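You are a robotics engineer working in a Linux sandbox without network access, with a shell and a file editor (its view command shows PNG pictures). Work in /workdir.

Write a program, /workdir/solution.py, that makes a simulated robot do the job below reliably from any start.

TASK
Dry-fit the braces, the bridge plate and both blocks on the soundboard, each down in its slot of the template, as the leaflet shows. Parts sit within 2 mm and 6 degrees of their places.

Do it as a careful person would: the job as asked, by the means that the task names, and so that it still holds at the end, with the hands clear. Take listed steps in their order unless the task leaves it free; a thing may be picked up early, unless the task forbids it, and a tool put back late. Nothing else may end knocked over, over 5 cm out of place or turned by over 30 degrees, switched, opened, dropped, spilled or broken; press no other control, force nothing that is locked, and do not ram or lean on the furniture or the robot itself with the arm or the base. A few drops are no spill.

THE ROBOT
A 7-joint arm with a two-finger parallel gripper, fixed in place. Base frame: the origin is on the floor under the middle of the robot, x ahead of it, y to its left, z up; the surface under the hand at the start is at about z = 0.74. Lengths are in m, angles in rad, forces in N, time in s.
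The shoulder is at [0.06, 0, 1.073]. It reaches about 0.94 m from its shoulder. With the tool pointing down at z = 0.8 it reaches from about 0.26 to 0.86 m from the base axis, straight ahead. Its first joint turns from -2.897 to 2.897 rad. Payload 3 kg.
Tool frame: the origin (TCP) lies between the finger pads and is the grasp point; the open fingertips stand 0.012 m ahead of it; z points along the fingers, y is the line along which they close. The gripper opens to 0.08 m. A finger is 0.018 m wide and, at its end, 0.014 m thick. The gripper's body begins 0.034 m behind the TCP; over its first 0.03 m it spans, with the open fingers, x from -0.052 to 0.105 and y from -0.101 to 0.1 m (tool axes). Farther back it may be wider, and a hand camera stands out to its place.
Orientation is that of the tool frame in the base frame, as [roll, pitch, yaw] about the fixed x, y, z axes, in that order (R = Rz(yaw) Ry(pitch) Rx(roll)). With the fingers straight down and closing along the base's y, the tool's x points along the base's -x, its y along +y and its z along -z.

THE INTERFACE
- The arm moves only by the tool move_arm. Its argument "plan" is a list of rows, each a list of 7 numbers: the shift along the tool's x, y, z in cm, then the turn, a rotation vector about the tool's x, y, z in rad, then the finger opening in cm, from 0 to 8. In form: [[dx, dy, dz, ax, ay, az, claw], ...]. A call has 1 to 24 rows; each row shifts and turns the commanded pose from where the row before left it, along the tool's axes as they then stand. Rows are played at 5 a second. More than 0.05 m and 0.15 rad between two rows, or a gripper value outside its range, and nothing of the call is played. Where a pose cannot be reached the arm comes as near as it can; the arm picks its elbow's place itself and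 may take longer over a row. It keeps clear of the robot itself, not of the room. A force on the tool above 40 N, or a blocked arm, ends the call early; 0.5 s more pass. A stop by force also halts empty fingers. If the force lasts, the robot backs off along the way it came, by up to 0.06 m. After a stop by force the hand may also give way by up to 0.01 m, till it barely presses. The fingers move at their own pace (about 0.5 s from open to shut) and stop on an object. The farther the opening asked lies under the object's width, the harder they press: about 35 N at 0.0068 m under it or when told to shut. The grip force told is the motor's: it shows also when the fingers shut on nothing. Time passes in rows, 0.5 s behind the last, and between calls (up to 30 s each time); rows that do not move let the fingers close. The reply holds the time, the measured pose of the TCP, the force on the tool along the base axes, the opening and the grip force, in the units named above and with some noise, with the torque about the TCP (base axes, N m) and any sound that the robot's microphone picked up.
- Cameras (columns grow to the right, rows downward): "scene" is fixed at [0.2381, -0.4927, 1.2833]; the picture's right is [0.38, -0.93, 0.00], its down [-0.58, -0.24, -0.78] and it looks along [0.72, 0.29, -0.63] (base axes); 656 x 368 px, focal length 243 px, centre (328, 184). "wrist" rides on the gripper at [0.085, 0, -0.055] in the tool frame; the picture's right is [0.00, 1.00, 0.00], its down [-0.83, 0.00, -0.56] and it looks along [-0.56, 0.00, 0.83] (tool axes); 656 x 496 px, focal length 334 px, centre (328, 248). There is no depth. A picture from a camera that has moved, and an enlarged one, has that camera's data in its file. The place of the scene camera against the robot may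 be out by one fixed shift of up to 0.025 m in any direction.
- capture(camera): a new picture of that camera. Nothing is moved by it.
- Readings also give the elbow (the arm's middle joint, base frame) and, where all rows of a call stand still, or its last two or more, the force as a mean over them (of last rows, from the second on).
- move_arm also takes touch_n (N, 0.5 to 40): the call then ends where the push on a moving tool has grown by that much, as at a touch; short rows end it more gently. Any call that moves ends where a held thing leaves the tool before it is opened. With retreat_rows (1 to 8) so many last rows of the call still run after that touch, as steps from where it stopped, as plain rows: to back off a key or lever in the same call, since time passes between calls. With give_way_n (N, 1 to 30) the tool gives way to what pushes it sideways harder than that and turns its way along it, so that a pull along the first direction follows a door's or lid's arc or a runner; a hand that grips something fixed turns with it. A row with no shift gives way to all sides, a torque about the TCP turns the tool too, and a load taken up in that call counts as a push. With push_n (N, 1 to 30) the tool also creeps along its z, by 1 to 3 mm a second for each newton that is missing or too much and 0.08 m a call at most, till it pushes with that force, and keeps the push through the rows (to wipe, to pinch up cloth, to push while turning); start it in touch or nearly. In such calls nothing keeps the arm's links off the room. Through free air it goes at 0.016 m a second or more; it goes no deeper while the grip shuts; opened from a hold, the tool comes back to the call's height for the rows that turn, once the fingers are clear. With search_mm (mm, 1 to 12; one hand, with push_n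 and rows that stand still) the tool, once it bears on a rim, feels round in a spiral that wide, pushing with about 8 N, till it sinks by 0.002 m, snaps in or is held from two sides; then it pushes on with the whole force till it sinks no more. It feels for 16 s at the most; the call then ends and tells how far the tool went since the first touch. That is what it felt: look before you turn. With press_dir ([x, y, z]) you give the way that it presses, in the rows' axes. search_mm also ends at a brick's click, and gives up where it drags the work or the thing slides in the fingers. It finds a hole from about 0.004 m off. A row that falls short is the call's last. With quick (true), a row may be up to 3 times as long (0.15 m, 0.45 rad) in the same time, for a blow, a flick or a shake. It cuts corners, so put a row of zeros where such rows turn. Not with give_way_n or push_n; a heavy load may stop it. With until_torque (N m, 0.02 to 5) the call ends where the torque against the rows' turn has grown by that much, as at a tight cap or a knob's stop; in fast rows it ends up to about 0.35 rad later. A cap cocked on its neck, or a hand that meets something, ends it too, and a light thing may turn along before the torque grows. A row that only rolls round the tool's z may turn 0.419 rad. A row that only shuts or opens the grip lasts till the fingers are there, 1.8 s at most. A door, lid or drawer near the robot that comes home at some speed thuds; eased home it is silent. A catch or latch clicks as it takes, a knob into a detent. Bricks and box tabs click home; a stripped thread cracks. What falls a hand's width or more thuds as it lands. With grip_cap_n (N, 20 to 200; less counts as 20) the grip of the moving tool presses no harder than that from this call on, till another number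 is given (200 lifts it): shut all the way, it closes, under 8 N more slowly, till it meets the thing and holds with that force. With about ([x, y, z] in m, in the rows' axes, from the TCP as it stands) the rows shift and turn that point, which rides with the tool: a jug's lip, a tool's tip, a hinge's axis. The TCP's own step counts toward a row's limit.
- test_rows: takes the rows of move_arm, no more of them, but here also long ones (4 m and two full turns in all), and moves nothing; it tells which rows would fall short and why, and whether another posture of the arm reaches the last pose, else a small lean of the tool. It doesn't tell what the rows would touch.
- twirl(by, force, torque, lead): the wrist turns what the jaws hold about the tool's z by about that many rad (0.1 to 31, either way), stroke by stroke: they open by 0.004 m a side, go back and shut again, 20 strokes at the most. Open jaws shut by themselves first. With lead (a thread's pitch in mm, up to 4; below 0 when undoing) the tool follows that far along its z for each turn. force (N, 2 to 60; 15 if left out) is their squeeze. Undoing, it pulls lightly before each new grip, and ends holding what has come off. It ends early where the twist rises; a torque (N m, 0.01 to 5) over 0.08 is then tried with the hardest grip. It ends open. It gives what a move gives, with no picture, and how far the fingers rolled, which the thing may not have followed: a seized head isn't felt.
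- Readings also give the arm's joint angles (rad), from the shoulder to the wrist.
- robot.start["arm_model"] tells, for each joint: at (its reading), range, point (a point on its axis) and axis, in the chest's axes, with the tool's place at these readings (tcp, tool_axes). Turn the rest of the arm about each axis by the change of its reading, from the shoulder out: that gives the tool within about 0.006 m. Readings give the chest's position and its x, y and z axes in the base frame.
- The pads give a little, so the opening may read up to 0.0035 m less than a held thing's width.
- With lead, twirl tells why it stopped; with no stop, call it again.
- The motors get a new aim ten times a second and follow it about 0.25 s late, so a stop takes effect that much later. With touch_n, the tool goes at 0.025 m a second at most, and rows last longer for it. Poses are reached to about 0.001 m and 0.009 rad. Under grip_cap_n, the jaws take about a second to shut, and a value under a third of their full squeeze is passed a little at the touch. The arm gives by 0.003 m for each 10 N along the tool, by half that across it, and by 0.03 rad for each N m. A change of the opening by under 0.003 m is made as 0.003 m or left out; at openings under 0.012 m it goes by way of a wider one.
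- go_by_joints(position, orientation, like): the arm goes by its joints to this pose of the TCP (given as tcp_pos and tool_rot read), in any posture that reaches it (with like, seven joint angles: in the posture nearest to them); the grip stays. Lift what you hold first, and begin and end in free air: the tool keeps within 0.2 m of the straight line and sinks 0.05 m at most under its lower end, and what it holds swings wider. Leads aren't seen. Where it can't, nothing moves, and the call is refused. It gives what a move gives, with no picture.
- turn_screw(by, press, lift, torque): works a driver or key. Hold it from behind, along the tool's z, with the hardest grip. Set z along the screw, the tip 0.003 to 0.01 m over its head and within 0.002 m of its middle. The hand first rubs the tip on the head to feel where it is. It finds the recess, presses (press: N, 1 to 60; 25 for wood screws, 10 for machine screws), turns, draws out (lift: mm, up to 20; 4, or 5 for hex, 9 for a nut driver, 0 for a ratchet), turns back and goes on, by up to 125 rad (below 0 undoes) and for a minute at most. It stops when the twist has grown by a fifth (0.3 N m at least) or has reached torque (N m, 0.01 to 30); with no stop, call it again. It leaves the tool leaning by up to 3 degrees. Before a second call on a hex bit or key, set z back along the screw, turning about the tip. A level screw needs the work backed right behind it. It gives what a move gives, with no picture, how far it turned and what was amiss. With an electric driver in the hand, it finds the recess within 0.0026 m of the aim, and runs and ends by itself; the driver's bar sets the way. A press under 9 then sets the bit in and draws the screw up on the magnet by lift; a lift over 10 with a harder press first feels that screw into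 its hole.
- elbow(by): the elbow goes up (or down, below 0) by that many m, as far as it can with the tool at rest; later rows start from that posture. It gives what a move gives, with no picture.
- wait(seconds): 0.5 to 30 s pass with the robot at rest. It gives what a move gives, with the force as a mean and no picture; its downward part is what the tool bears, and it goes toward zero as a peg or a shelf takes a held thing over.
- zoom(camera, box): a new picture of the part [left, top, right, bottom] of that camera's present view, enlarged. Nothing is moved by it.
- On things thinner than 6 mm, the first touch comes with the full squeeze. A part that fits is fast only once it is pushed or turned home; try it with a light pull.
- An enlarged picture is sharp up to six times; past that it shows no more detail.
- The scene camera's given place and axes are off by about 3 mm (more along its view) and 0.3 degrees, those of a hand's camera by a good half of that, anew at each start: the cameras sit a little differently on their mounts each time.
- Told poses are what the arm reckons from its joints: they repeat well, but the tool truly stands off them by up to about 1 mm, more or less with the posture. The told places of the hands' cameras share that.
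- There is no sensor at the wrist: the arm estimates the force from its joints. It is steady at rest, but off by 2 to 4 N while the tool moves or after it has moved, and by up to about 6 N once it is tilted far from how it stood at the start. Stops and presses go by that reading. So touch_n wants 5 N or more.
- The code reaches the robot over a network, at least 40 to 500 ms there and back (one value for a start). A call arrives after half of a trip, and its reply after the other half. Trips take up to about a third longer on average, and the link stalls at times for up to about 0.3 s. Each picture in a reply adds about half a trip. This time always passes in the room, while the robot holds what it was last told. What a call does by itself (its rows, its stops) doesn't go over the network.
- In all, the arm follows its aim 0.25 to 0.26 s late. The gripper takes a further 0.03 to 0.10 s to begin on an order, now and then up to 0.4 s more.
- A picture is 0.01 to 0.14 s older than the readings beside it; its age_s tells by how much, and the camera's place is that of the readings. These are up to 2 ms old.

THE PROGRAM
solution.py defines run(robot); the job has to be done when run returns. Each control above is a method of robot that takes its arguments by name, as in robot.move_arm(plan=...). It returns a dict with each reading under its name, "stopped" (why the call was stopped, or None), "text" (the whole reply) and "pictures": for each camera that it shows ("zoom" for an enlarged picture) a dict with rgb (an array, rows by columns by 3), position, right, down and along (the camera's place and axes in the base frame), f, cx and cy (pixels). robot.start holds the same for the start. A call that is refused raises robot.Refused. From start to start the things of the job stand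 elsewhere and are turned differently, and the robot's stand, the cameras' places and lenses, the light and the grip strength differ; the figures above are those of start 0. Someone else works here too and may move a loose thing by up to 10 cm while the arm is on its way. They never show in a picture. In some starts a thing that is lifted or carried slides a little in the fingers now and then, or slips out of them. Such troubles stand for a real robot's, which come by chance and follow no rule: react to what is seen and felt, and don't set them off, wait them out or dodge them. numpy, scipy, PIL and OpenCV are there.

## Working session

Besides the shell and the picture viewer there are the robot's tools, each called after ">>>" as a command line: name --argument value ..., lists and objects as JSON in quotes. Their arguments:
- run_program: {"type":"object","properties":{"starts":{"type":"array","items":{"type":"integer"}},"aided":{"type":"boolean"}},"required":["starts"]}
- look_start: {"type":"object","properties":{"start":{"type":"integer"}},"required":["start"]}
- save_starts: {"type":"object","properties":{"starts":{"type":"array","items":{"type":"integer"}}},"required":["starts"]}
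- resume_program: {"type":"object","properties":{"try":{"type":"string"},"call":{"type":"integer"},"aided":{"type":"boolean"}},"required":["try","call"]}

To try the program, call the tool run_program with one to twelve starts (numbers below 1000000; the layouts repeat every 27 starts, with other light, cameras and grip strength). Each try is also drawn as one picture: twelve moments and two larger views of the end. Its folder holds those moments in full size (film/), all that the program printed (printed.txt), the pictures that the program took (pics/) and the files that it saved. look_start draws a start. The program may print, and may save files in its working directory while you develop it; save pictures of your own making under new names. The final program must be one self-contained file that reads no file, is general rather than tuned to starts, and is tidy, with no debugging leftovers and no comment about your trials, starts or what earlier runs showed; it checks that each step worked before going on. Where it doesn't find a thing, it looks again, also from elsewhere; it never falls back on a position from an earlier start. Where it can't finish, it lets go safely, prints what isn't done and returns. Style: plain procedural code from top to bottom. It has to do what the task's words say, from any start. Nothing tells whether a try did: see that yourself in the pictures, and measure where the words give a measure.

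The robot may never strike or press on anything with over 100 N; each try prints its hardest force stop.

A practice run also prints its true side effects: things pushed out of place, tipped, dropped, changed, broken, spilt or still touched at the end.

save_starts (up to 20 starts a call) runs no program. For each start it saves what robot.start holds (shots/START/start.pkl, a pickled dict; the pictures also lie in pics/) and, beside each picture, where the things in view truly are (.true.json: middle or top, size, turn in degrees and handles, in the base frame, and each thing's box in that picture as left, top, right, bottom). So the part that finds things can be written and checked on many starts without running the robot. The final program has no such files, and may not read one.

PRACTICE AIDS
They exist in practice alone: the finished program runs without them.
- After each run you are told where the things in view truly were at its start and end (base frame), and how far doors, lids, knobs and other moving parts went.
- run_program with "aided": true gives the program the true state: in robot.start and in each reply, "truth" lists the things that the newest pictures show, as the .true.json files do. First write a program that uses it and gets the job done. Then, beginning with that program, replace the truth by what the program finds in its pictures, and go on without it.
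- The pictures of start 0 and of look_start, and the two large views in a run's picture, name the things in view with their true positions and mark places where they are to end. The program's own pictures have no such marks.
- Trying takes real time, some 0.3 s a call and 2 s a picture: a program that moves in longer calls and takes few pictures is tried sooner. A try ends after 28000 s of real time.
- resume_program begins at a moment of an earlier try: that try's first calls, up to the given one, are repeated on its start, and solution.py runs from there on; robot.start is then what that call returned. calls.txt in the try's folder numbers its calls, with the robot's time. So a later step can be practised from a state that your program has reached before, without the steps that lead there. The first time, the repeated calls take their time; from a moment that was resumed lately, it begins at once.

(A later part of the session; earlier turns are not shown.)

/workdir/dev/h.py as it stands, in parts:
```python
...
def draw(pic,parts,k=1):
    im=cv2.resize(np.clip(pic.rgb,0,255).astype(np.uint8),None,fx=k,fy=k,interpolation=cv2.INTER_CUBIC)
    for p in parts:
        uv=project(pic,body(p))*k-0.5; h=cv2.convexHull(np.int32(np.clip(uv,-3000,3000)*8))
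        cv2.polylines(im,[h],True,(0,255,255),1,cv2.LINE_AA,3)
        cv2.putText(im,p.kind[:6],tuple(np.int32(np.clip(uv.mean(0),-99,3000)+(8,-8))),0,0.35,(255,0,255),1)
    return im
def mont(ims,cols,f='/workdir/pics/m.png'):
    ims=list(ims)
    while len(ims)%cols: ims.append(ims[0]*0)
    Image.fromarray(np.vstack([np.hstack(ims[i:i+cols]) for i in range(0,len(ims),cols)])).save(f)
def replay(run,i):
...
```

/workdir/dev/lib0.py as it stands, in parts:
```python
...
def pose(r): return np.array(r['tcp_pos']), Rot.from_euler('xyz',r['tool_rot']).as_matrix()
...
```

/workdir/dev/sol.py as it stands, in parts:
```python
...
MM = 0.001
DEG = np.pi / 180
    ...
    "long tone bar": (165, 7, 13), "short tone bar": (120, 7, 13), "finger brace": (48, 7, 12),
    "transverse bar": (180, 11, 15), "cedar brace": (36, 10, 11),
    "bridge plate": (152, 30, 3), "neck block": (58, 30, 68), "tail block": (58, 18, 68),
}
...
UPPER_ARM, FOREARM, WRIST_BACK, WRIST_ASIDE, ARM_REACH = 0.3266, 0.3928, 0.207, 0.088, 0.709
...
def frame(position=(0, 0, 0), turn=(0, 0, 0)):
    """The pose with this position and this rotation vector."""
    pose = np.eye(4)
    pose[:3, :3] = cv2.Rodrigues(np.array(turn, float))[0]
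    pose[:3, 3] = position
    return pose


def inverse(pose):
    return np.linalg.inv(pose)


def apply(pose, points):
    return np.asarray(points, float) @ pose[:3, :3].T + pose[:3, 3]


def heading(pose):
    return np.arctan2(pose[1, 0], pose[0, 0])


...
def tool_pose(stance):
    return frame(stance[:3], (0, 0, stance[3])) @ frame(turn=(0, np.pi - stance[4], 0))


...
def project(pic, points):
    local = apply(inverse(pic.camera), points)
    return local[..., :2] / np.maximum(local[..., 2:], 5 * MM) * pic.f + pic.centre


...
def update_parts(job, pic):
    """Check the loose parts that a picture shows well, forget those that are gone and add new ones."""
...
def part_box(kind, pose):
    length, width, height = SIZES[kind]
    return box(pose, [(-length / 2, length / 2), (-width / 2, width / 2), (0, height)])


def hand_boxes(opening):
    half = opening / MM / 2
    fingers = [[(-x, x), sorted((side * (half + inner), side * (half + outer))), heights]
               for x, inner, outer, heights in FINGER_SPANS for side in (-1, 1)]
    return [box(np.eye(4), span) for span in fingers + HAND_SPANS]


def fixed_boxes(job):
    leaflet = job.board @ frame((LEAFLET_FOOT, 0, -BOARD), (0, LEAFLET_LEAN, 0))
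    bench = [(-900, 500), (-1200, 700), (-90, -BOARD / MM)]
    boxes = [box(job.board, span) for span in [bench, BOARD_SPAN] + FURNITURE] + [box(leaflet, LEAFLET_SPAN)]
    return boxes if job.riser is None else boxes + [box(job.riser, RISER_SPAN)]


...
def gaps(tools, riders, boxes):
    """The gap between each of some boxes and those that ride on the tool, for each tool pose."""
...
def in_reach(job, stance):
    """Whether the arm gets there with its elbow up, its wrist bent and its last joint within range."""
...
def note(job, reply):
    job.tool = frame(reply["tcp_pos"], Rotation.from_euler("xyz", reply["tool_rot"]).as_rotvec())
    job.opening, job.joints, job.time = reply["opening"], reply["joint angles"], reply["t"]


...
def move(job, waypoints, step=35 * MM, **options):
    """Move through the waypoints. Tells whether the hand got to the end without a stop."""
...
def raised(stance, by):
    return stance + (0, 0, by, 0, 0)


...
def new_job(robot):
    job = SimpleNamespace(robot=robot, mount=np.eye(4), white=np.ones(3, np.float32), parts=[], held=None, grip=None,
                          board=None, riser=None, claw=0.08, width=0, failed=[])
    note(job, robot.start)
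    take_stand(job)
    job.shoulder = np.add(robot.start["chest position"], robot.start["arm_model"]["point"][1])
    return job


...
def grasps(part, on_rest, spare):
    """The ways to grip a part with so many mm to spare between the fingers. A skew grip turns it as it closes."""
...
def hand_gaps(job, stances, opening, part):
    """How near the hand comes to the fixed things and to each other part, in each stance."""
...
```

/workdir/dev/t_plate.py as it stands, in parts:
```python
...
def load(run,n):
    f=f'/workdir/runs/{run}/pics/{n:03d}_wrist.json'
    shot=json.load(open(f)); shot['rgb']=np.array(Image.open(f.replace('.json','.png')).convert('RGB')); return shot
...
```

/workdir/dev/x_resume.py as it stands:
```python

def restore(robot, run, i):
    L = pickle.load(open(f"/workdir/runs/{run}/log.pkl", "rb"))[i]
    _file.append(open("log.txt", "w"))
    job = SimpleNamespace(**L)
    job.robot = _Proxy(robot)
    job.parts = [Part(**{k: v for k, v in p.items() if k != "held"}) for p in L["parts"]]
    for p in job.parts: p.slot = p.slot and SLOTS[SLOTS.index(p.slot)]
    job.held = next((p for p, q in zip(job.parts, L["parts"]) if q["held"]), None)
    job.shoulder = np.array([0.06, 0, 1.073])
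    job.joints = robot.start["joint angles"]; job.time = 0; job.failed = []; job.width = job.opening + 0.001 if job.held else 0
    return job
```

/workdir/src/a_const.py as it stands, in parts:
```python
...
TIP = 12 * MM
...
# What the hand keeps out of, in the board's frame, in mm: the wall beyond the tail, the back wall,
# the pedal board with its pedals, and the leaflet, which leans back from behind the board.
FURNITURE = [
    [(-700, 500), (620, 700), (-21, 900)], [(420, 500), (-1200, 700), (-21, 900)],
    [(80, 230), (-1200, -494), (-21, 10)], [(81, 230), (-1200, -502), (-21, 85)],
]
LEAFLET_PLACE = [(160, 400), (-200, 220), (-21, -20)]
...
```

```bash
cd /workdir; grep -n -B7 -A3 "TROUBLE 37" runs/047_start10/log.txt | cut -c1-330; grep -n -B5 -A4 "STOP<1:" runs/047_start4/log.txt | cut -c1-330; grep -n -B8 -A4 "STOP<16:" runs/047_start23/log.txt | cut -c1-330; grep -n "force on the tool passed" runs/047_start4/calls.txt runs/047_start23/calls.txt | cut -c1-600; head -40 runs/047_start23/calls.txt | tail -10 | cut -c1-300
```

```text
76-found bridge plate [-49.6 -283.0 -20.9 | -0.0 -0.0 -40.2] False
77-plan bridge plate [0.0 -0.0 11.7 | -180.0 0.0 0.0] 0.39 True
78-    #60 t=157.6 move 24  -> [ 615.4 -367.5  823. ] op=37.7 g=0 F=[1. 1. 0.] q=[-0.7  0.7  0.1  1.8 -0.1  0.7 -2.8] e=[ 26 -15 126]  
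79-    #61 t=158.9 move 2  -> [ 614.1 -367.5  806.3] op=37.7 g=0 F=[ 0.  0. -0.] q=[-0.7  0.7  0.1  1.7 -0.1  0.7 -2.9] e=[ 27 -16 125]  
80-  pic 14
81-    #63 t=163.2 move 4 {'touch_n': 8} -> [ 614.  -366.9  771.6] op=37.7 g=0 F=[2. 1. 0.] q=[-0.7  0.8  0.1  1.7 -0.2  0.6 -2.9] e=[ 28 -17 123]  
82-    #64 t=165.6 move 10 {'touch_n': 8} -> [ 614.1 -367.9  764.1] op=37.7 g=0 F=[1. 0. 1.] q=[-0.7  0.8  0.1  1.7 -0.2  0.6 -2.9] e=[ 28 -17 123] STOP stopped in row 7: the force on the tool changed by as much as was asked; th 
83:TROUBLE 37.70
84-    #65 t=167.2 move 1  -> [ 614.  -367.7  764.1] op=43.7 g=0 F=[1. 1. 0.] q=[-0.7  0.8  0.1  1.7 -0.2  0.6 -2.9] e=[ 28 -17 123]  
85-    #66 t=169.2 move 5  -> [ 613.7 -366.4  808.6] op=43.7 g=0 F=[ 2.  2. -0.] q=[-0.7  0.7  0.1  1.7 -0.1  0.7 -2.9] e=[ 27 -16 125]  
86-    #67 t=174.9 move 24  -> [ 617.  -366.8  930.7] op=79.7 g=0 F=[-1. -0. -1.] q=[-0.3  0.7 -0.3  1.4  0.   1.4 -0.5] e=[ 30 -10 126]  
45-    #41 t=108.7 move 5  -> [ 397.2 -484.9  806.3] op=38.0 g=0 F=[-0.  0.  0.] q=[-0.9  0.5 -0.1  2.1  0.1  0.5 -2.6] e=[ 20 -18 130]  
46-  pic 7
47-    #43 t=111.9 move 4 {'touch_n': 8} -> [ 396.3 -484.7  771.3] op=38.0 g=0 F=[ 1. -0. -0.] q=[-0.9  0.6 -0.1  2.   0.1  0.5 -2.6] e=[ 21 -20 128]  
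48-    #44 t=114.5 move 10 {'touch_n': 8} -> [ 396.4 -485.5  752.5] op=37.8 g=0 F=[-1.  0.  1.] q=[-0.9  0.7 -0.   2.   0.1  0.4 -2.6] e=[ 21 -20 126]  
49-    #45 t=115.4 move 1  -> [ 396.2 -485.6  752.5] op=28.8 g=32 F=[0. 1. 1.] q=[-0.9  0.7 -0.   2.   0.1  0.4 -2.6] e=[ 21 -21 126] STOP stopped in row 1: the force on the tool passed its limit at 40 N (the readi 
50:STOP<1: the force on the tool passed its limit at >
51-    #46 t=116.8 move 4  -> [ 395.8 -485.2  777.2] op=28.8 g=32 F=[-1. -0. -1.] q=[-0.9  0.6 -0.   2.   0.1  0.5 -2.6] e=[ 20 -20 128]  
52-    #47 t=121.2 move 18  -> [664.6  -6.8 791.9] op=28.8 g=31 F=[-0. -2.  0.] q=[ 0.3  0.6 -0.3  2.   0.3  0.6 -0.2] e=[ 30   4 128]  
53-  pic 8
54-held [-0.3 -0.8 -0.0 | -0.0 0.0 0.0] 0.84 1.00 [1 1]
89-  pic 15
90-    #70 t=165.7 move 6  -> [702.6  -3.6 841. ] op=80.0 g=0 F=[-1.  0.  0.] q=[-0.3  1.1  0.5  1.1 -0.4  1.7  0.2] e=[ 36  -5 116]  
91-  pic 16
92-  stray bridge plate 0 [-0.9 80.4 3.0 | 0.0 -0.0 -0.0] 1.00 1.00
93-  stray bridge plate 0 [-1.2 80.3 4.2 | 3.4 -0.4 -0.1] 1.00 1.00
94-found bridge plate [-0.9 80.4 3.0 | 0.0 -0.0 -0.0] True
95-    #72 t=170.4 move 16  -> [663.9  -7.7 790.4] op=0.0 g=17 F=[-2.  0.  0.] q=[-0.8  0.8  0.8  1.9 -0.9  0.7 -1.1] e=[ 29 -14 124]  
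96-    #73 t=174.3 move 24 {'touch_n': 6} -> [664.7  -7.  778.3] op=0.0 g=0 F=[-2. -0.  0.] q=[-0.7  0.9  0.7  1.9 -0.9  0.7 -1. ] e=[ 30 -14 123] STOP stopped in row 16: the force on the tool passed its limit at 40 N (the read 
97:STOP<16: the force on the tool passed its limit at>
98-    #74 t=176.1 move 5  -> [664.6  -7.7 822.1] op=0.0 g=0 F=[-2.  0. -1.] q=[-0.8  0.8  0.8  2.  -0.8  0.8 -1.1] e=[ 28 -14 126]  
99-    #75 t=180.8 move 20  -> [5.5970e+02 7.0000e-01 1.0184e+03] op=80.0 g=0 F=[-2. -0.  0.] q=[-1.2 -0.2  1.1  2.3  0.2  0.9 -0.2] e=[ 11   5 138]  
100-    #76 t=182.6 go_b 0 {'position': [0.56, 0.0, 1.02], 'orientation': [3.141592653589793, 0, 3.141592653589793], 'like': [0, 0.3, 0, 1.8, 0, 1.0, -0.8]} -> [5.5980e+02 4.0000e-01 1.0201e+03] op=80.0 g=0 F=[-2. -0.  0.] q=[-0.7 -0.1  0.7  2.3  0.1  0.9 -0.1] e=[ 11   2 139]  
101-    #77 t=187.2 move 19  -> [663.7 -40.2 861.3] op=80.0 g=0 F=[-1. -0.  0.] q=[-0.6  0.5  0.6  2.  -0.3  0.7 -1.5] e=[ 26  -9 130]  
31 78.5 s move_arm
32 81.3 s move_arm
33 82.3 s move_arm
34 83.2 s move_arm
35 84.9 s move_arm
36 90.3 s move_arm
37 90.5 s capture
38 93.5 s move_arm
39 93.7 s capture
40 99.8 s move_arm
```

```bash
cd /workdir; ls runs/047_start23 | head -20; cat runs/047_start23/printed.txt | head; grep -rn "hardest" runs/047_start*/*.txt | head -20
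```

```text
calls.txt
film
film.png
log.pkl
log.txt
pics
printed.txt
solution.py
All parts sit in their slots.
```

```bash
cd /workdir/dev; cat sol.py | head -5; cat > a.py <<'E'
from h import *
def span(job,tool):
    x, y, z = apply(inverse(tool), job.shoulder)
    aside, back = np.hypot(x, y) - WRIST_ASIDE, -z - WRIST_BACK
    return np.hypot(aside, back)
ims=[]
for run,i,kind in (('047_start24',8,'bridge plate'),('047_start10',81,'neck block'),('047_start4',60,'cedar brace')):
    job,pic=replay(run,i+1); job.failed=[]
    ims.append(draw(pic,job.parts))
    p=[p for p in job.parts if p.kind==kind and p.slot is None]
    if not p:
        update_parts(job,pic); p=[p for p in job.parts if p.kind==kind and p.slot is None]
    p=p[0]
    print(run,p.pose[:3,3]*1000,heading(p.pose)/DEG,'board',job.board[:3,3]*1000,heading(job.board)/DEG)
    O=list(grasps(p,kind=='bridge plate',8))
    S=[span(job,tool_pose(o.stance)) for o in O]
    for k in np.argsort(S)[:14]:
        o=O[k]; f,l,n=hand_gaps(job,[o.stance],o.opening,p)
        print('  %.3f'%S[k],in_reach(job,o.stance),o.hold[:3,3]*1000,o.stance[3:]/DEG,'op %.0f'%(o.opening*1000),'fixed %.1f'%(f[0]*1000),'loose %.1f'%(l.min(initial=1)*1000))
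mont(ims,2)
E
python3 a.py
```

```text
"""Dry-fit the braces, the bridge plate and the blocks of a guitar top in their template.

Everything is found with the wrist camera. Poses are 4x4 matrices in the base frame. The board's
frame lies on the soundboard at the crossing of the X brace, with y toward the tail. A part's frame
lies in the middle of its underside, with x along it. A "stance" is the hand's x, y, z, heading and
047_start24 [ 772.3 -521.8  753.1] 27.989168509685193 board [665.7 -84.5 761.1] -0.22760221450794538
  0.722 False [-46.9   0.    8.6] [184. -24.] op 75 fixed -0.3 loose 30.8
  0.722 False [-46.9   0.    8.6] [ 4. 24.] op 75 fixed -0.3 loose 9.6
  0.724 False [-43.4   0.    8.6] [184. -24.] op 73 fixed -1.1 loose 32.6
  0.724 False [-43.4   0.    8.6] [ 4. 24.] op 73 fixed -1.1 loose 9.6
  0.726 False [-39.9   0.    8.6] [184. -24.] op 71 fixed -4.5 loose 35.7
  0.726 False [-39.9   0.    8.6] [ 4. 24.] op 71 fixed -4.5 loose 9.6
  0.728 False [-36.4   0.    8.6] [184. -24.] op 69 fixed -7.8 loose 38.8
  0.728 False [-36.4   0.    8.6] [ 4. 24.] op 69 fixed -7.8 loose 9.6
  0.730 False [-32.9   0.    8.6] [184. -24.] op 67 fixed -11.2 loose 41.9
  0.730 False [-32.9   0.    8.6] [ 4. 24.] op 67 fixed -11.2 loose 10.7
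  0.732 False [-29.4   0.    8.6] [184. -24.] op 65 fixed -14.6 loose 44.1
  0.732 False [-29.4   0.    8.6] [ 4. 24.] op 65 fixed -14.6 loose 13.8
  0.735 False [-25.9   0.    8.6] [184. -24.] op 62 fixed -17.9 loose 44.1
  0.735 False [-25.9   0.    8.6] [ 4. 24.] op 62 fixed -17.9 loose 16.9
047_start10 [ 870.  -334.5  739.9] 3.9983671864917234 board [664.4 -84.3 761. ] 0.003693182986138079
  0.675 False [-26.7   0.   55. ] [164. -40.] op 47 fixed 1.5 loose 4.3
  0.683 False [-26.7   0.   55. ] [184. -40.] op 38 fixed 8.3 loose -2.5
  0.683 True [-17.2   0.   55. ] [164. -40.] op 47 fixed -6.9 loose 1.5
  0.686 True [-25.4   0.   54.9] [164. -32.] op 47 fixed -0.2 loose 3.0
  0.689 True [-25.    0.   54.9] [-16.  30.] op 47 fixed -0.6 loose 2.6
  0.691 False [-17.2   0.   55. ] [184. -40.] op 38 fixed -0.0 loose -3.4
  0.691 True [-7.7  0.  55. ] [164. -40.] op 47 fixed -15.3 loose 0.6
  0.694 False [-25.4   0.   54.9] [184. -32.] op 38 fixed 6.7 loose -2.7
  0.694 True [-15.9   0.   54.9] [164. -32.] op 47 fixed -8.5 loose 0.6
  0.697 True [-25.    0.   54.9] [ 4. 30.] op 38 fixed 6.2 loose -2.7
  0.697 True [-15.5   0.   54.9] [-16.  30.] op 47 fixed -8.9 loose 0.4
  0.699 False [-7.7  0.  55. ] [184. -40.] op 38 fixed -8.4 loose -4.4
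  0.700 True [ 1.8  0.  55. ] [164. -40.] op 47 fixed -23.6 loose -0.2
  0.702 True [-23.9   0.   54.6] [164. -24.] op 47 fixed -12.1 loose 1.3
047_start4 [ 756.  -545.5  740.2] 152.22048000491162 board [664.9 -84.5 761.2] 0.2470138986616269
  0.699 True [19.3  0.  17. ] [132.2 -40. ] op 26 fixed -3.6 loose 46.1
  0.699 True [19.3  0.  17. ] [152.2 -40. ] op 18 fixed -1.2 loose 70.8
  0.703 True [15.4  0.  17. ] [132.2 -40. ] op 26 fixed -2.2 loose 44.8
  0.703 True [15.4  0.  17. ] [152.2 -40. ] op 18 fixed 0.4 loose 70.7
  0.706 True [11.6  0.  17. ] [132.2 -40. ] op 26 fixed -0.8 loose 44.0
  0.706 True [11.6  0.  17. ] [152.2 -40. ] op 18 fixed 1.8 loose 70.7
  0.707 True [19.3  0.  17. ] [112.2 -40. ] op 37 fixed -1.9 loose 31.4
  0.708 False [19.3  0.  17. ] [172.2 -40. ] op 26 fixed -1.3 loose 83.0
  0.708 True [17.9  0.  16.9] [132.2 -32. ] op 26 fixed -2.7 loose 50.1
  0.708 True [17.9  0.  16.9] [152.2 -32. ] op 18 fixed -0.5 loose 70.7
  0.710 False [ 7.7  0.  17. ] [132.2 -40. ] op 26 fixed 0.6 loose 44.0
  0.710 False [ 7.7  0.  17. ] [152.2 -40. ] op 18 fixed 1.8 loose 70.6
  0.711 False [15.4  0.  17. ] [112.2 -40. ] op 37 fixed -0.6 loose 31.3
  0.711 False [17.6 -0.  16.9] [-47.8  30. ] op 26 fixed -2.5 loose 51.4
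```

View /workdir/pics/m.png

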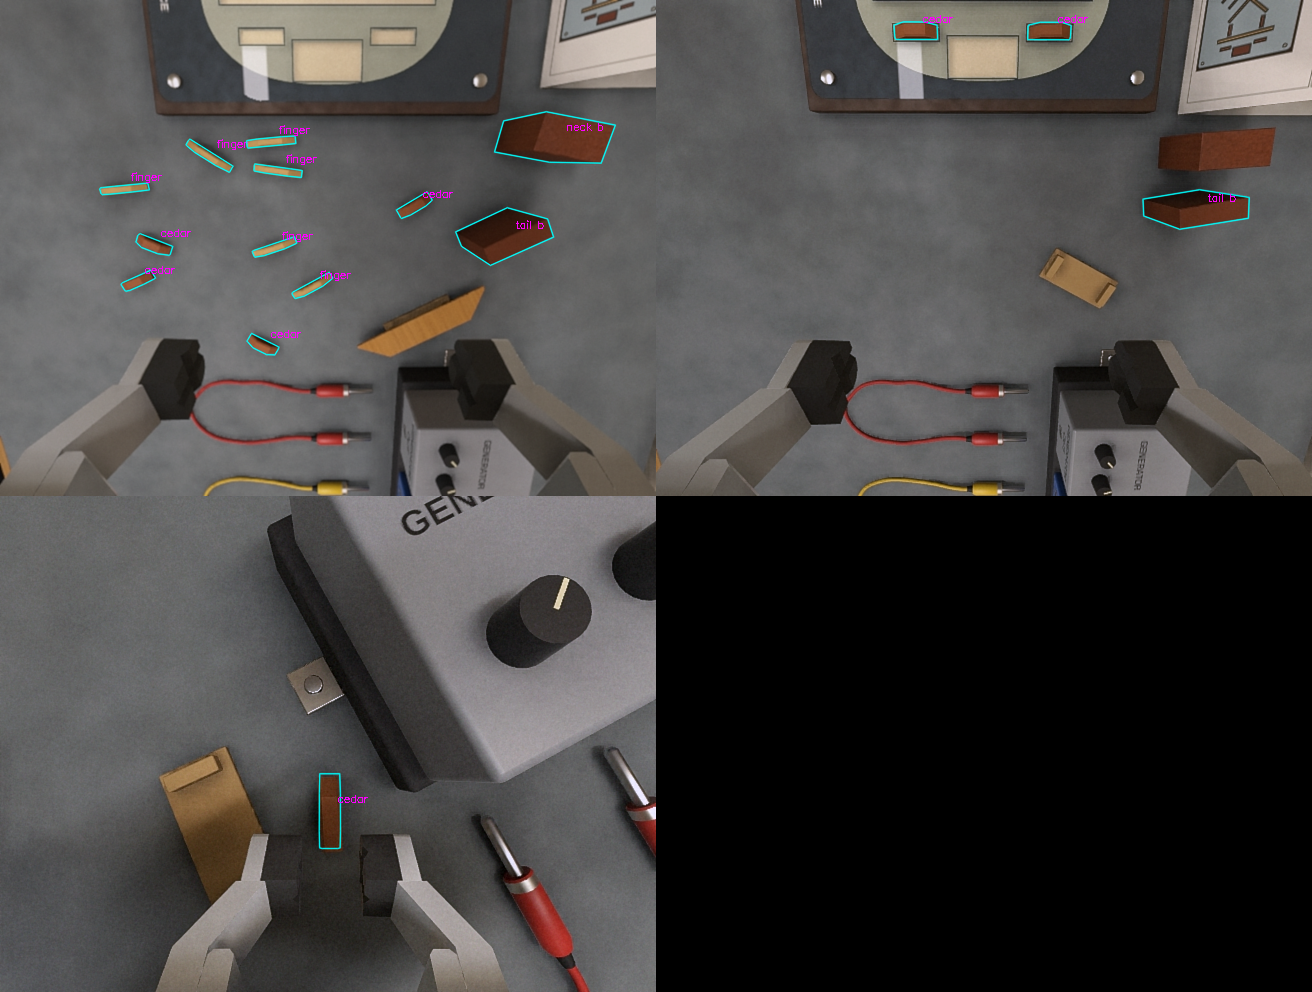

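```bash
cd /workdir; grep -n -A12 "plan cedar brace \[11.6" runs/047_start4/log.txt | cut -c1-250; python3 - <<'E'
import json,glob
seen=set()
for f in glob.glob('/workdir/shots/24/pics/*.true.json')+glob.glob('/workdir/runs/047_start24/pics/*.true.json')+glob.glob('/workdir/runs/047_start4/pics/*.true.json'):
    for t in json.load(open(f))['things']:
        if t['name'] not in seen:
            seen.add(t['name']); print({k:v for k,v in t.items() if k!='box'})
E
ls runs/047_start24/pics | head -30
```

```text
430:plan cedar brace [11.6 0.0 17.0 | -0.0 -140.0 -0.0] 22.33 False
431-    #293 t=701.1 move 24  -> [ 565.7 -378.1 1007.9] op=18.1 g=0 F=[-0.  2.  2.] q=[-0.6  0.3  0.   1.8  0.   1.  -1.6] e=[ 19 -10 134]  
432-    #294 t=706.7 move 24  -> [ 745.6 -540.4  876.7] op=18.1 g=0 F=[-1. -0. -1.] q=[-0.8  1.1  0.3  1.1 -0.1  0.2 -3.4] e=[ 28 -22 114]  
433-    #295 t=707.9 move 2  -> [ 745.  -539.4  811.2] op=18.1 g=0 F=[ 1.  0. -1.] q=[-0.8  1.3  0.3  1.  -0.1  0.2 -3.4] e=[ 29 -22 109]  
434-  pic 61
435-  pic 62
436-  pic 63
437-  stray cedar brace 0 [87.6 -460.8 -21.0 | 0.0 0.0 155.4] 1.00 1.00
438-  stray cedar brace 0 [87.6 -460.8 -20.5 | 0.6 0.4 155.3] 1.00 1.00
439-  stray cedar brace on its side 0 [88.4 -460.6 -21.0 | -0.0 0.0 155.6] 1.00 0.80
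440-  stray cedar brace on its side 0 [87.9 -460.5 -21.0 | -0.1 0.6 155.7] 1.00 0.81
441-  stray cedar brace on its side 0 [88.0 -461.5 -21.0 | -0.0 -0.0 -25.1] 1.00 0.75
442-  stray cedar brace on its side 0 [87.7 -461.1 -20.7 | -0.4 -0.9 -25.3] 1.00 0.81
{'name': 'lower cross brace', 'centre': [0.749, 0.216, 0.748], 'size': [0.255, 0.008, 0.015], 'yaw': 0.0, 'tilt': 0, 'foot_top_z': [0.74, 0.755]}
{'name': 'upper cross brace', 'centre': [0.742, 0.254, 0.747], 'size': [0.255, 0.008, 0.015], 'yaw': 2.0, 'tilt': 0, 'foot_top_z': [0.74, 0.755]}
{'name': 'transverse bar', 'centre': [0.638, 0.297, 0.747], 'size': [0.18, 0.011, 0.015], 'yaw': 3.0, 'tilt': 0, 'foot_top_z': [0.74, 0.755]}
{'name': 'long tone bar', 'centre': [0.677, 0.342, 0.746], 'size': [0.165, 0.007, 0.013], 'yaw': 4.0, 'tilt': 0, 'foot_top_z': [0.74, 0.753]}
{'name': 'short tone bar', 'centre': [0.634, 0.395, 0.746], 'size': [0.12, 0.007, 0.013], 'yaw': 24.0, 'tilt': 0, 'foot_top_z': [0.74, 0.753]}
{'name': 'finger brace', 'centre': [0.547, -0.337, 0.746], 'size': [0.048, 0.007, 0.012], 'yaw': -33.0, 'tilt': 0, 'foot_top_z': [0.74, 0.752]}
{'name': 'cedar brace', 'centre': [0.479, -0.429, 0.745], 'size': [0.036, 0.01, 0.011], 'yaw': -26.0, 'tilt': 0, 'foot_top_z': [0.74, 0.751]}
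{'name': 'neck block', 'centre': [0.864, -0.324, 0.774], 'size': [0.03, 0.058, 0.068], 'yaw': -101.0, 'tilt': 0, 'foot_top_z': [0.74, 0.808]}
000_scene.json
000_scene.png
000_wrist.json
000_wrist.png
009_wrist.json
009_wrist.png
011_wrist.json
011_wrist.png
014_wrist.json
014_wrist.png
016_wrist.json
016_wrist.png
020_wrist.json
020_wrist.png
021_wrist.json
021_wrist.png
024_wrist.json
024_wrist.png
027_wrist.json
027_wrist.png
028_wrist.json
028_wrist.png
029_wrist.json
029_wrist.png
031_wrist.json
031_wrist.png
032_wrist.json
032_wrist.png
034_wrist.json
034_wrist.png
```

>>> look_start --start 24

```text
t: 0.0
tcp_pos: [0.4012, 0.0902, 0.995]
tool_rot: [-3.142, 0.0, -3.141]
force: [0.0, 0.0, 0.0]
torque: [0.0, 0.0, 0.0]
opening: 0.0799
grip_force: 0.0
joint angles: [0.257, -0.503, 0.002, 2.784, 0.0, 0.86, 0.258]
elbow: [-0.0171, -0.0198, 1.39]
chest position: [0.0001, -0.0, 1.0728]
chest axes: [[1.0, 0.0, 0.0], [0.0, 1.0, 0.0], [0.0, 0.0, 1.0]]
pictures: runs/048_start24/pics/000_scene.png, runs/048_start24/pics/000_wrist.png
```

View /workdir/runs/048_start24/pics/000_scene.png

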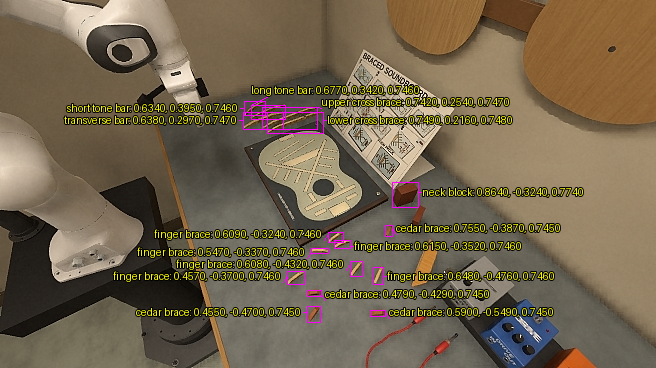

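```bash
cd /workdir/dev; cat > a.py <<'E'
from h import *
def boxes_on(pic,B,k=1):
    im=np.clip(pic.rgb,0,255).astype(np.uint8).copy()
    for pose,half in B:
        c=np.array([(x,y,z) for x in(-1,1) for y in(-1,1) for z in(-1,1)])*half
        for a in range(8):
            for b in range(a):
                if bin(a^b).count('1')==1:
                    P=apply(pose,np.linspace(c[a],c[b],60)); ok=apply(inverse(pic.camera),P)[:,2]>0.02
                    if ok.sum()>1: cv2.polylines(im,[np.int32(project(pic,P[ok]))],False,(0,255,0),1)
    return im
ims=[]
for run,i in (('047_start4',60),('047_start4',61),('047_start4',62),('047_start4',63),('047_start24',5),('047_start24',6)):
    job,pic=replay(run,i)
    ims.append(boxes_on(pic,fixed_boxes(job)[4:]))
mont(ims,3)
E
python3 a.py
```

```text
(no output)
```

View /workdir/pics/m.png

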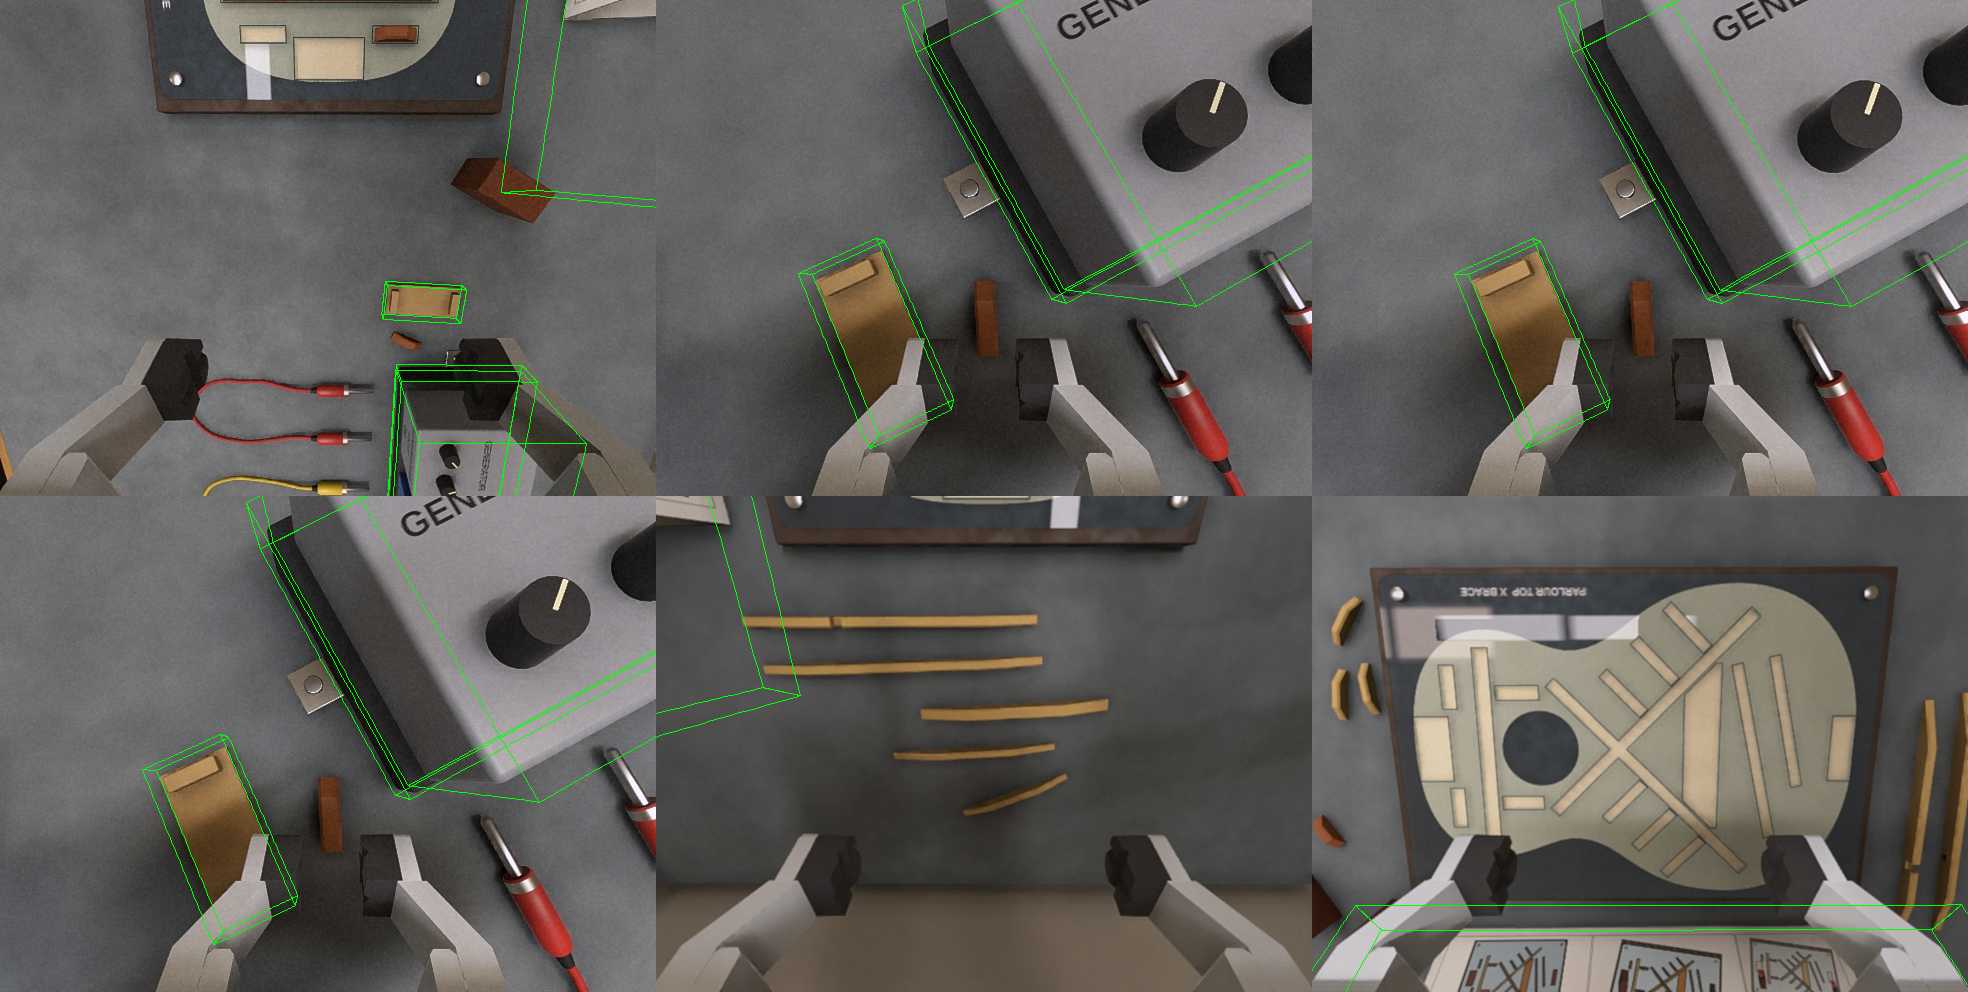

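```bash
cd /workdir/dev; cat > a.py <<'E'
from h import *
ims=[]
for run,i,(x,y) in (('047_start4',60,(380,330)),('047_start10',80,(380,330)),('047_start24',8,(380,330))):
    job,pic=replay(run,i)
    im=np.clip(pic.rgb,0,255).astype(np.uint8)[y:y+160,x:x+200]
    ims.append(cv2.resize(im,None,fx=3,fy=3,interpolation=cv2.INTER_CUBIC))
    print(apply(inverse(job.board),pic.camera[:3,3])*1000)
job,pic=replay('047_start4',61); print(apply(inverse(job.board),pic.camera[:3,3])*1000)
ims.append(np.clip(pic.rgb,0,255).astype(np.uint8)[:480,56:])
mont(ims,2)
E
python3 a.py
```

```text
[  -0.6 -257.2  329.5]
[  -0.1 -256.   327. ]
[   0.8 -255.1  330. ]
[ 104.1 -469.2  149.2]
```

View /workdir/pics/m.png

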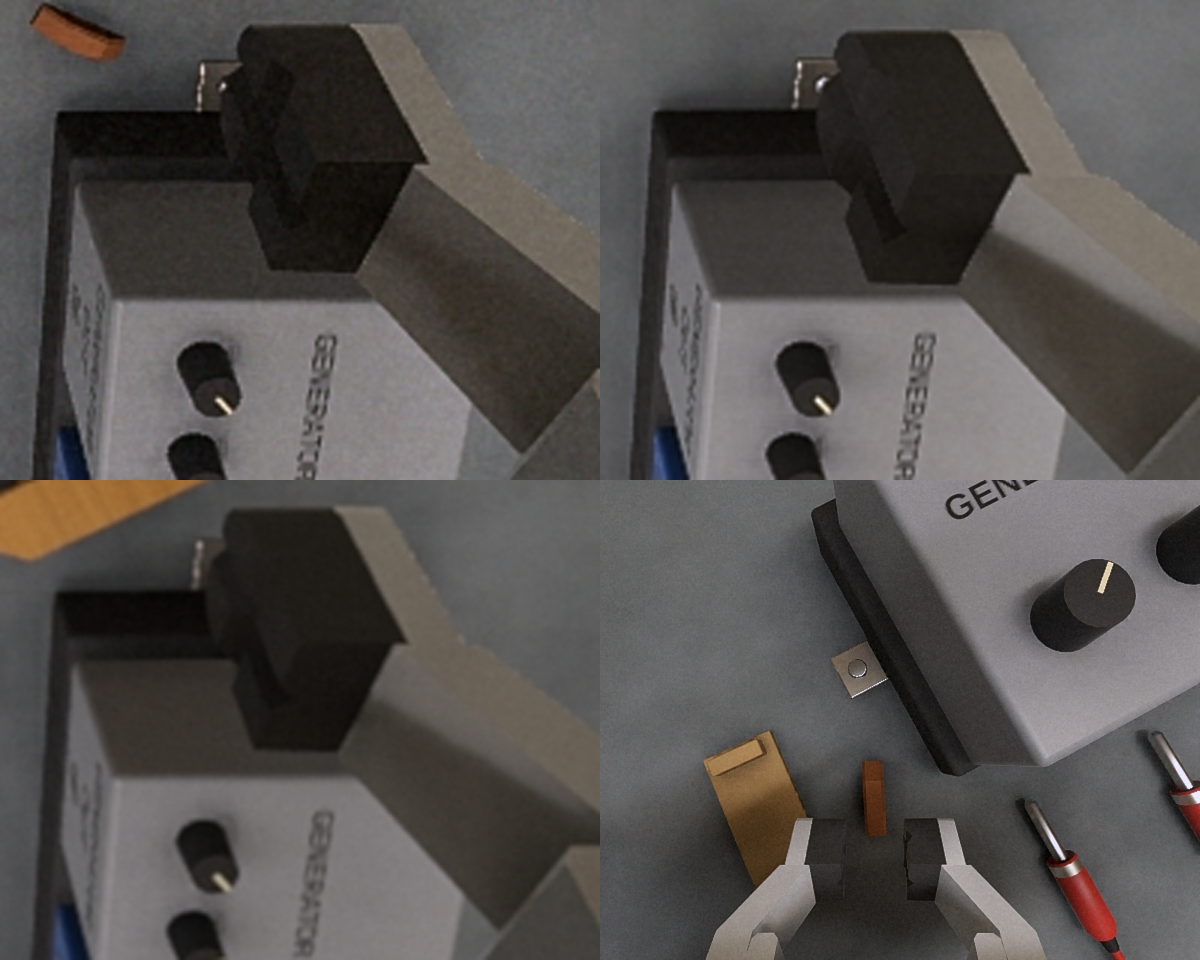

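```bash
cd /workdir/dev; cat > a.py <<'E'
from h import *
j0,p0=replay('047_start4',60); j1,p1=replay('047_start4',61)
for n,a,b in (('top corner',(419.3,431),(498,270)),('knob top',(452.7,462.3),(556,113)),('board corner',(397.3,381.7),(424,292))):
    r=least_squares(lambda x:np.r_[project(p0,apply(j0.board,x*MM))-a,project(p1,apply(j0.board,x*MM))-b],[90,-510,50])
    print(n,r.x,r.fun)
E
python3 a.py
```

```text
top corner [  86.4 -507.5   65.2] [ 0.1 -0.2  0.   0. ]
knob top [ 112.1 -524.7   85. ] [-0.8  1.3 -0.3 -0. ]
board corner [  79.  -504.5   -4. ] [ 0.2 -0.2  0.1  0. ]
```

```bash
cd /workdir; python3 - <<'E'
import re
p='src/a_const.py'; s=open(p).read()
s=s.replace("""    [(80, 230), (-1200, -494), (-21, 10)], [(81, 230), (-1200, -502), (-21, 85)],
""","""    [(79, 230), (-1200, -494), (-21, 5)], [(83, 230), (-1200, -503), (-21, 67)], [(102, 230), (-1200, -515), (-21, 87)],
""")
s=s.replace("the pedal board with its pedals,","the pedal board with its pedals and their knobs,")
open(p,'w').write(s)
E
cat dev/build.py; python3 dev/build.py dev/x_debug.py; cd dev; cat > a.py <<'E'
from h import *
def span(job,tool):
    x, y, z = apply(inverse(tool), job.shoulder)
    aside, back = np.hypot(x, y) - WRIST_ASIDE, -z - WRIST_BACK
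    return np.hypot(aside, back)
job,pic=replay('047_start24',9); job.failed=[]
update_parts(job,pic); p=[p for p in job.parts if p.kind=='bridge plate'][0]
F=fixed_boxes(job); others=[q for q in job.parts if q is not p]
R=[]
for s,yaw,lean,skew,roll in product((-48,-42,-35,-25,-12,0),(0,180),(-48,-40,-32,-24,-16,-8,0,8,16,24,30),(0,-12,-24,-36,-48),(-24,-16,-8,0,8,16,24)):
    pivot=0.3*s; sk=skew*DEG
    sq=p.pose @ frame((pivot * MM, 0, 0), (0, 0, sk)) @ frame((-pivot * MM, 0, 0))
    op=(30/np.cos(sk)+(19+2*abs(s-pivot))*abs(np.tan(sk))+6)*MM
    if op>0.08: continue
    tips=-9
    hold=tool_pose(np.r_[s*MM,0,(tips+9*abs(np.sin(lean*DEG))+(op/MM/2+7)*abs(np.sin(roll*DEG)))*MM,yaw*DEG,lean*DEG])@frame(turn=(roll*DEG,0,0))@frame((0,0,-TIP))
    T=sq@hold; sp=span(job,T)
    if sp>0.709: continue
    g=gaps([T],hand_boxes(op),F)[0]; l=gaps([T],hand_boxes(op),[part_box(q.kind,q.pose) for q in others])[0]
    R.append((min(g[1:].min(),0.02),sp,s,yaw,lean,skew,roll,op*1000,g[0]*1000,[(others[k].kind[:4],round(l[k]*1000)) for k in np.flatnonzero(l<0.003)]))
R.sort(key=lambda r:-r[0])
for r in [r for r in R if r[6]==0][:10]+[r for r in R if r[5]==0 and r[8]>1][:14]+[r for r in R if r[8]>1][:12]: print('%.1f %.3f'%(r[0]*1000,r[1]),r[2:7],'op %.0f bench %.0f'%r[7:9],r[9])
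E
python3 a.py
```

```text
import glob,sys
src=''.join(open(f).read() for f in sorted(glob.glob('/workdir/src/[a-y]_*.py')))
open('/workdir/dev/sol.py','w').write(src+open('/workdir/dev/x_debug.py').read())
if len(sys.argv)>1:
    extra=''.join(open(f).read() for f in sys.argv[1:] if f!='-')
    open('/workdir/solution.py','w').write(src+extra)
print(len(src.splitlines()),'lines')
1432 lines
7.2 0.705 (0, 180, -48, -48, 0) op 72 bench 4 []
6.7 0.693 (-48, 180, -48, -24, 0) op 77 bench 4 []
5.8 0.699 (-48, 180, -40, -24, 0) op 77 bench 4 []
5.0 0.708 (-48, 180, -32, -24, 0) op 77 bench 4 []
3.1 0.701 (-12, 180, -48, -36, 0) op 69 bench 4 []
2.9 0.707 (-12, 180, -40, -36, 0) op 69 bench 4 []
2.0 0.700 (-35, 180, -48, -24, 0) op 69 bench 4 []
2.0 0.706 (-35, 180, -40, -24, 0) op 69 bench 4 []
2.0 0.706 (-25, 180, -48, -24, 0) op 63 bench 4 []
1.0 0.696 (-42, 180, -48, -24, 0) op 73 bench 4 []
8.4 0.691 (-48, 180, -48, 0, -24) op 36 bench 4 [('fing', -4)]
7.8 0.692 (-48, 180, -40, 0, -24) op 36 bench 4 [('fing', -3)]
7.3 0.695 (-35, 180, -48, 0, -24) op 36 bench 4 [('fing', 1)]
7.3 0.694 (-42, 180, -40, 0, -24) op 36 bench 4 [('fing', 0)]
7.3 0.693 (-42, 180, -48, 0, -24) op 36 bench 4 [('fing', 0)]
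7.3 0.695 (-48, 0, 30, 0, 24) op 36 bench 2 [('ceda', -4), ('fing', -1)]
7.3 0.694 (-48, 180, -32, 0, -24) op 36 bench 3 [('fing', -1)]
6.8 0.696 (-35, 180, -40, 0, -24) op 36 bench 4 []
6.0 0.696 (-42, 180, -32, 0, -24) op 36 bench 3 [('fing', 1)]
5.8 0.706 (-48, 180, -48, 0, -16) op 36 bench 5 [('fing', 1)]
5.0 0.707 (-42, 180, -48, 0, -16) op 36 bench 5 [('fing', 1)]
4.4 0.699 (-25, 180, -48, 0, -24) op 36 bench 4 [('fing', 1)]
4.4 0.697 (-42, 0, 30, 0, 24) op 36 bench 2 [('ceda', -6), ('fing', 1)]
3.5 0.697 (-48, 180, -24, 0, -24) op 36 bench 2 [('fing', 0)]
20.0 0.674 (-48, 0, 30, -24, 24) op 77 bench 4 []
20.0 0.668 (-48, 180, -48, -24, -24) op 77 bench 8 []
20.0 0.672 (-48, 180, -48, -24, -16) op 77 bench 6 []
20.0 0.669 (-48, 180, -40, -24, -24) op 77 bench 6 []
20.0 0.673 (-48, 180, -32, -24, -24) op 77 bench 4 []
20.0 0.672 (-42, 180, -48, -24, -24) op 73 bench 8 []
20.0 0.700 (0, 180, -48, -36, -24) op 57 bench 6 [('tail', 1)]
20.0 0.698 (0, 180, -48, -48, -24) op 72 bench 7 [('tail', -17)]
20.0 0.701 (0, 180, -40, -48, -24) op 72 bench 6 [('tail', -18)]
19.6 0.673 (-42, 180, -40, -24, -24) op 73 bench 6 []
19.0 0.675 (-48, 180, -40, -24, -16) op 77 bench 5 []
18.9 0.700 (0, 180, -40, -36, -24) op 57 bench 5 [('tail', -1)]
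```

```bash
cd /workdir; cat > dev/x_exp.py <<'E'

def run(robot):
    job = new_job(robot)
    job.board = frame((0.665, -0.085, 0.761))
    print(np.round(robot.start["arm_model"]["range"], 2))
    def span(tool):
        x, y, z = apply(inverse(tool), job.shoulder)
        return np.hypot(np.hypot(x, y) - WRIST_ASIDE, -z - WRIST_BACK)
    base = np.array([0.66, -0.47, 0.90, 4 * DEG, 30 * DEG])
    move(job, [raised(job.stance, 0.05), np.array([0.55, -0.4, 1.0, 0, 0]), base])
    out = np.array([np.cos(-0.66), np.sin(-0.66), 0, 0, 0])
    d = 0
    for target in (0.70, 0.706, 0.709, 0.711, 0.713, 0.715, 0.717, 0.719):
        while span(tool_pose(base + d * out)) < target: d += 0.0001
        ok = move(job, [base + d * out], 5 * MM)
        note(job, robot.wait(seconds=0.5))
        miss = inverse(tool_pose(base + d * out)) @ job.tool
        print(target, ok, np.round(miss[:3, 3] * 1000, 1), np.round(Rotation.from_matrix(miss[:3, :3]).as_rotvec() / DEG, 1), np.round(job.joints, 2), "%.4f" % span(job.tool))
    move(job, [base])
E
python3 dev/build.py dev/x_debug.py dev/x_resume.py dev/x_exp.py
```

```text
1432 lines
```

>>> run_program --starts '[24]' --aided true

```text
start 24: the program ran to its end; ended at 27 s after 19 calls; force stops 0; side effects: none; picture: runs/049_start24/film.png
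truly, at the start (base frame, m): lower cross brace middle [0.749, 0.216, 0.748], turned 0.0 degrees; upper cross brace middle [0.742, 0.254, 0.747], turned 2.0 degrees; transverse bar middle [0.638, 0.297, 0.747], turned 3.0 degrees; long tone bar middle [0.677, 0.342, 0.746], turned 4.0 degrees; short tone bar middle [0.634, 0.395, 0.746], turned 24.0 degrees; finger brace middle [0.547, -0.337, 0.746], turned -33.0 degrees; finger brace middle [0.615, -0.352, 0.746], turned -8.0 degrees; finger brace middle [0.457, -0.37, 0.746], turned 6.0 degrees; finger brace middle [0.609, -0.324, 0.746], turned 5.0 degrees; finger brace middle [0.648, -0.476, 0.746], turned 29.0 degrees; finger brace middle [0.608, -0.432, 0.746], turned 19.0 degrees; cedar brace middle [0.479, -0.429, 0.745], turned -26.0 degrees; cedar brace middle [0.755, -0.387, 0.745], turned 32.0 degrees; cedar brace middle [0.455, -0.47, 0.745], turned 22.0 degrees; cedar brace middle [0.59, -0.549, 0.745], turned -28.0 degrees; neck block middle [0.864, -0.324, 0.774], turned -101.0 degrees
truly, at the end (base frame, m): lower cross brace middle [0.749, 0.216, 0.748], turned 0.0 degrees; upper cross brace middle [0.742, 0.254, 0.747], turned 2.0 degrees; transverse bar middle [0.638, 0.297, 0.747], turned 3.0 degrees; long tone bar middle [0.677, 0.342, 0.746], turned 4.0 degrees; short tone bar middle [0.634, 0.395, 0.746], turned 24.0 degrees; finger brace middle [0.547, -0.337, 0.746], turned -33.0 degrees; finger brace middle [0.615, -0.352, 0.746], turned -8.0 degrees; finger brace middle [0.457, -0.37, 0.746], turned 6.0 degrees; finger brace middle [0.609, -0.324, 0.746], turned 5.0 degrees; finger brace middle [0.648, -0.476, 0.746], turned 29.0 degrees; finger brace middle [0.608, -0.432,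 0.746], turned 19.0 degrees; cedar brace middle [0.479, -0.429, 0.745], turned -26.0 degrees; cedar brace middle [0.755, -0.387, 0.745], turned 32.0 degrees; cedar brace middle [0.455, -0.47, 0.745], turned 22.0 degrees; cedar brace middle [0.59, -0.549, 0.745], turned -28.0 degrees; neck block middle [0.864, -0.324, 0.774], turned -101.0 degrees
[[-2.86  2.86]
 [-1.73  1.73]
 [-2.86  2.86]
 [ 0.1   3.04]
 [-2.86  2.86]
 [-0.58  3.12]
 [-3.65  2.08]]
0.7 True [ 0.  -0.2 -0.8] [ 0.1 -0.1  0. ] [-0.6   1.1  -0.23  0.9   0.75  0.87 -1.15] 0.6995
0.706 True [ 0.6 -0.1 -1. ] [ 0.1 -0.1  0. ] [-0.61  1.14 -0.23  0.83  0.74  0.89 -1.13] 0.7050
0.709 True [ 0.4  0.4 -0.9] [ 0.1 -0.1  0. ] [-0.61  1.17 -0.24  0.79  0.73  0.9  -1.12] 0.7078
0.711 True [ 0.4 -0.3 -0.4] [ 0.1 -0.1  0. ] [-0.62  1.19 -0.24  0.74  0.73  0.92 -1.1 ] 0.7105
0.713 True [ 0.4 -0.2  0. ] [ 0.1 -0.1  0. ] [-0.62  1.22 -0.24  0.71  0.72  0.93 -1.09] 0.7126
0.715 True [ 0.2  0.  -0.1] [ 0.1 -0.1  0. ] [-0.63  1.24 -0.24  0.66  0.72  0.95 -1.07] 0.7145
0.717 True [ 0.1  0.1 -0.3] [ 0.1 -0.1  0. ] [-0.64  1.27 -0.24  0.61  0.71  0.97 -1.06] 0.7164
0.719 True [ 0.8  0.4 -1.3] [0.2 0.1 0.1] [-0.68  1.42 -0.23  0.34  0.66  1.07 -0.97] 0.7174
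```

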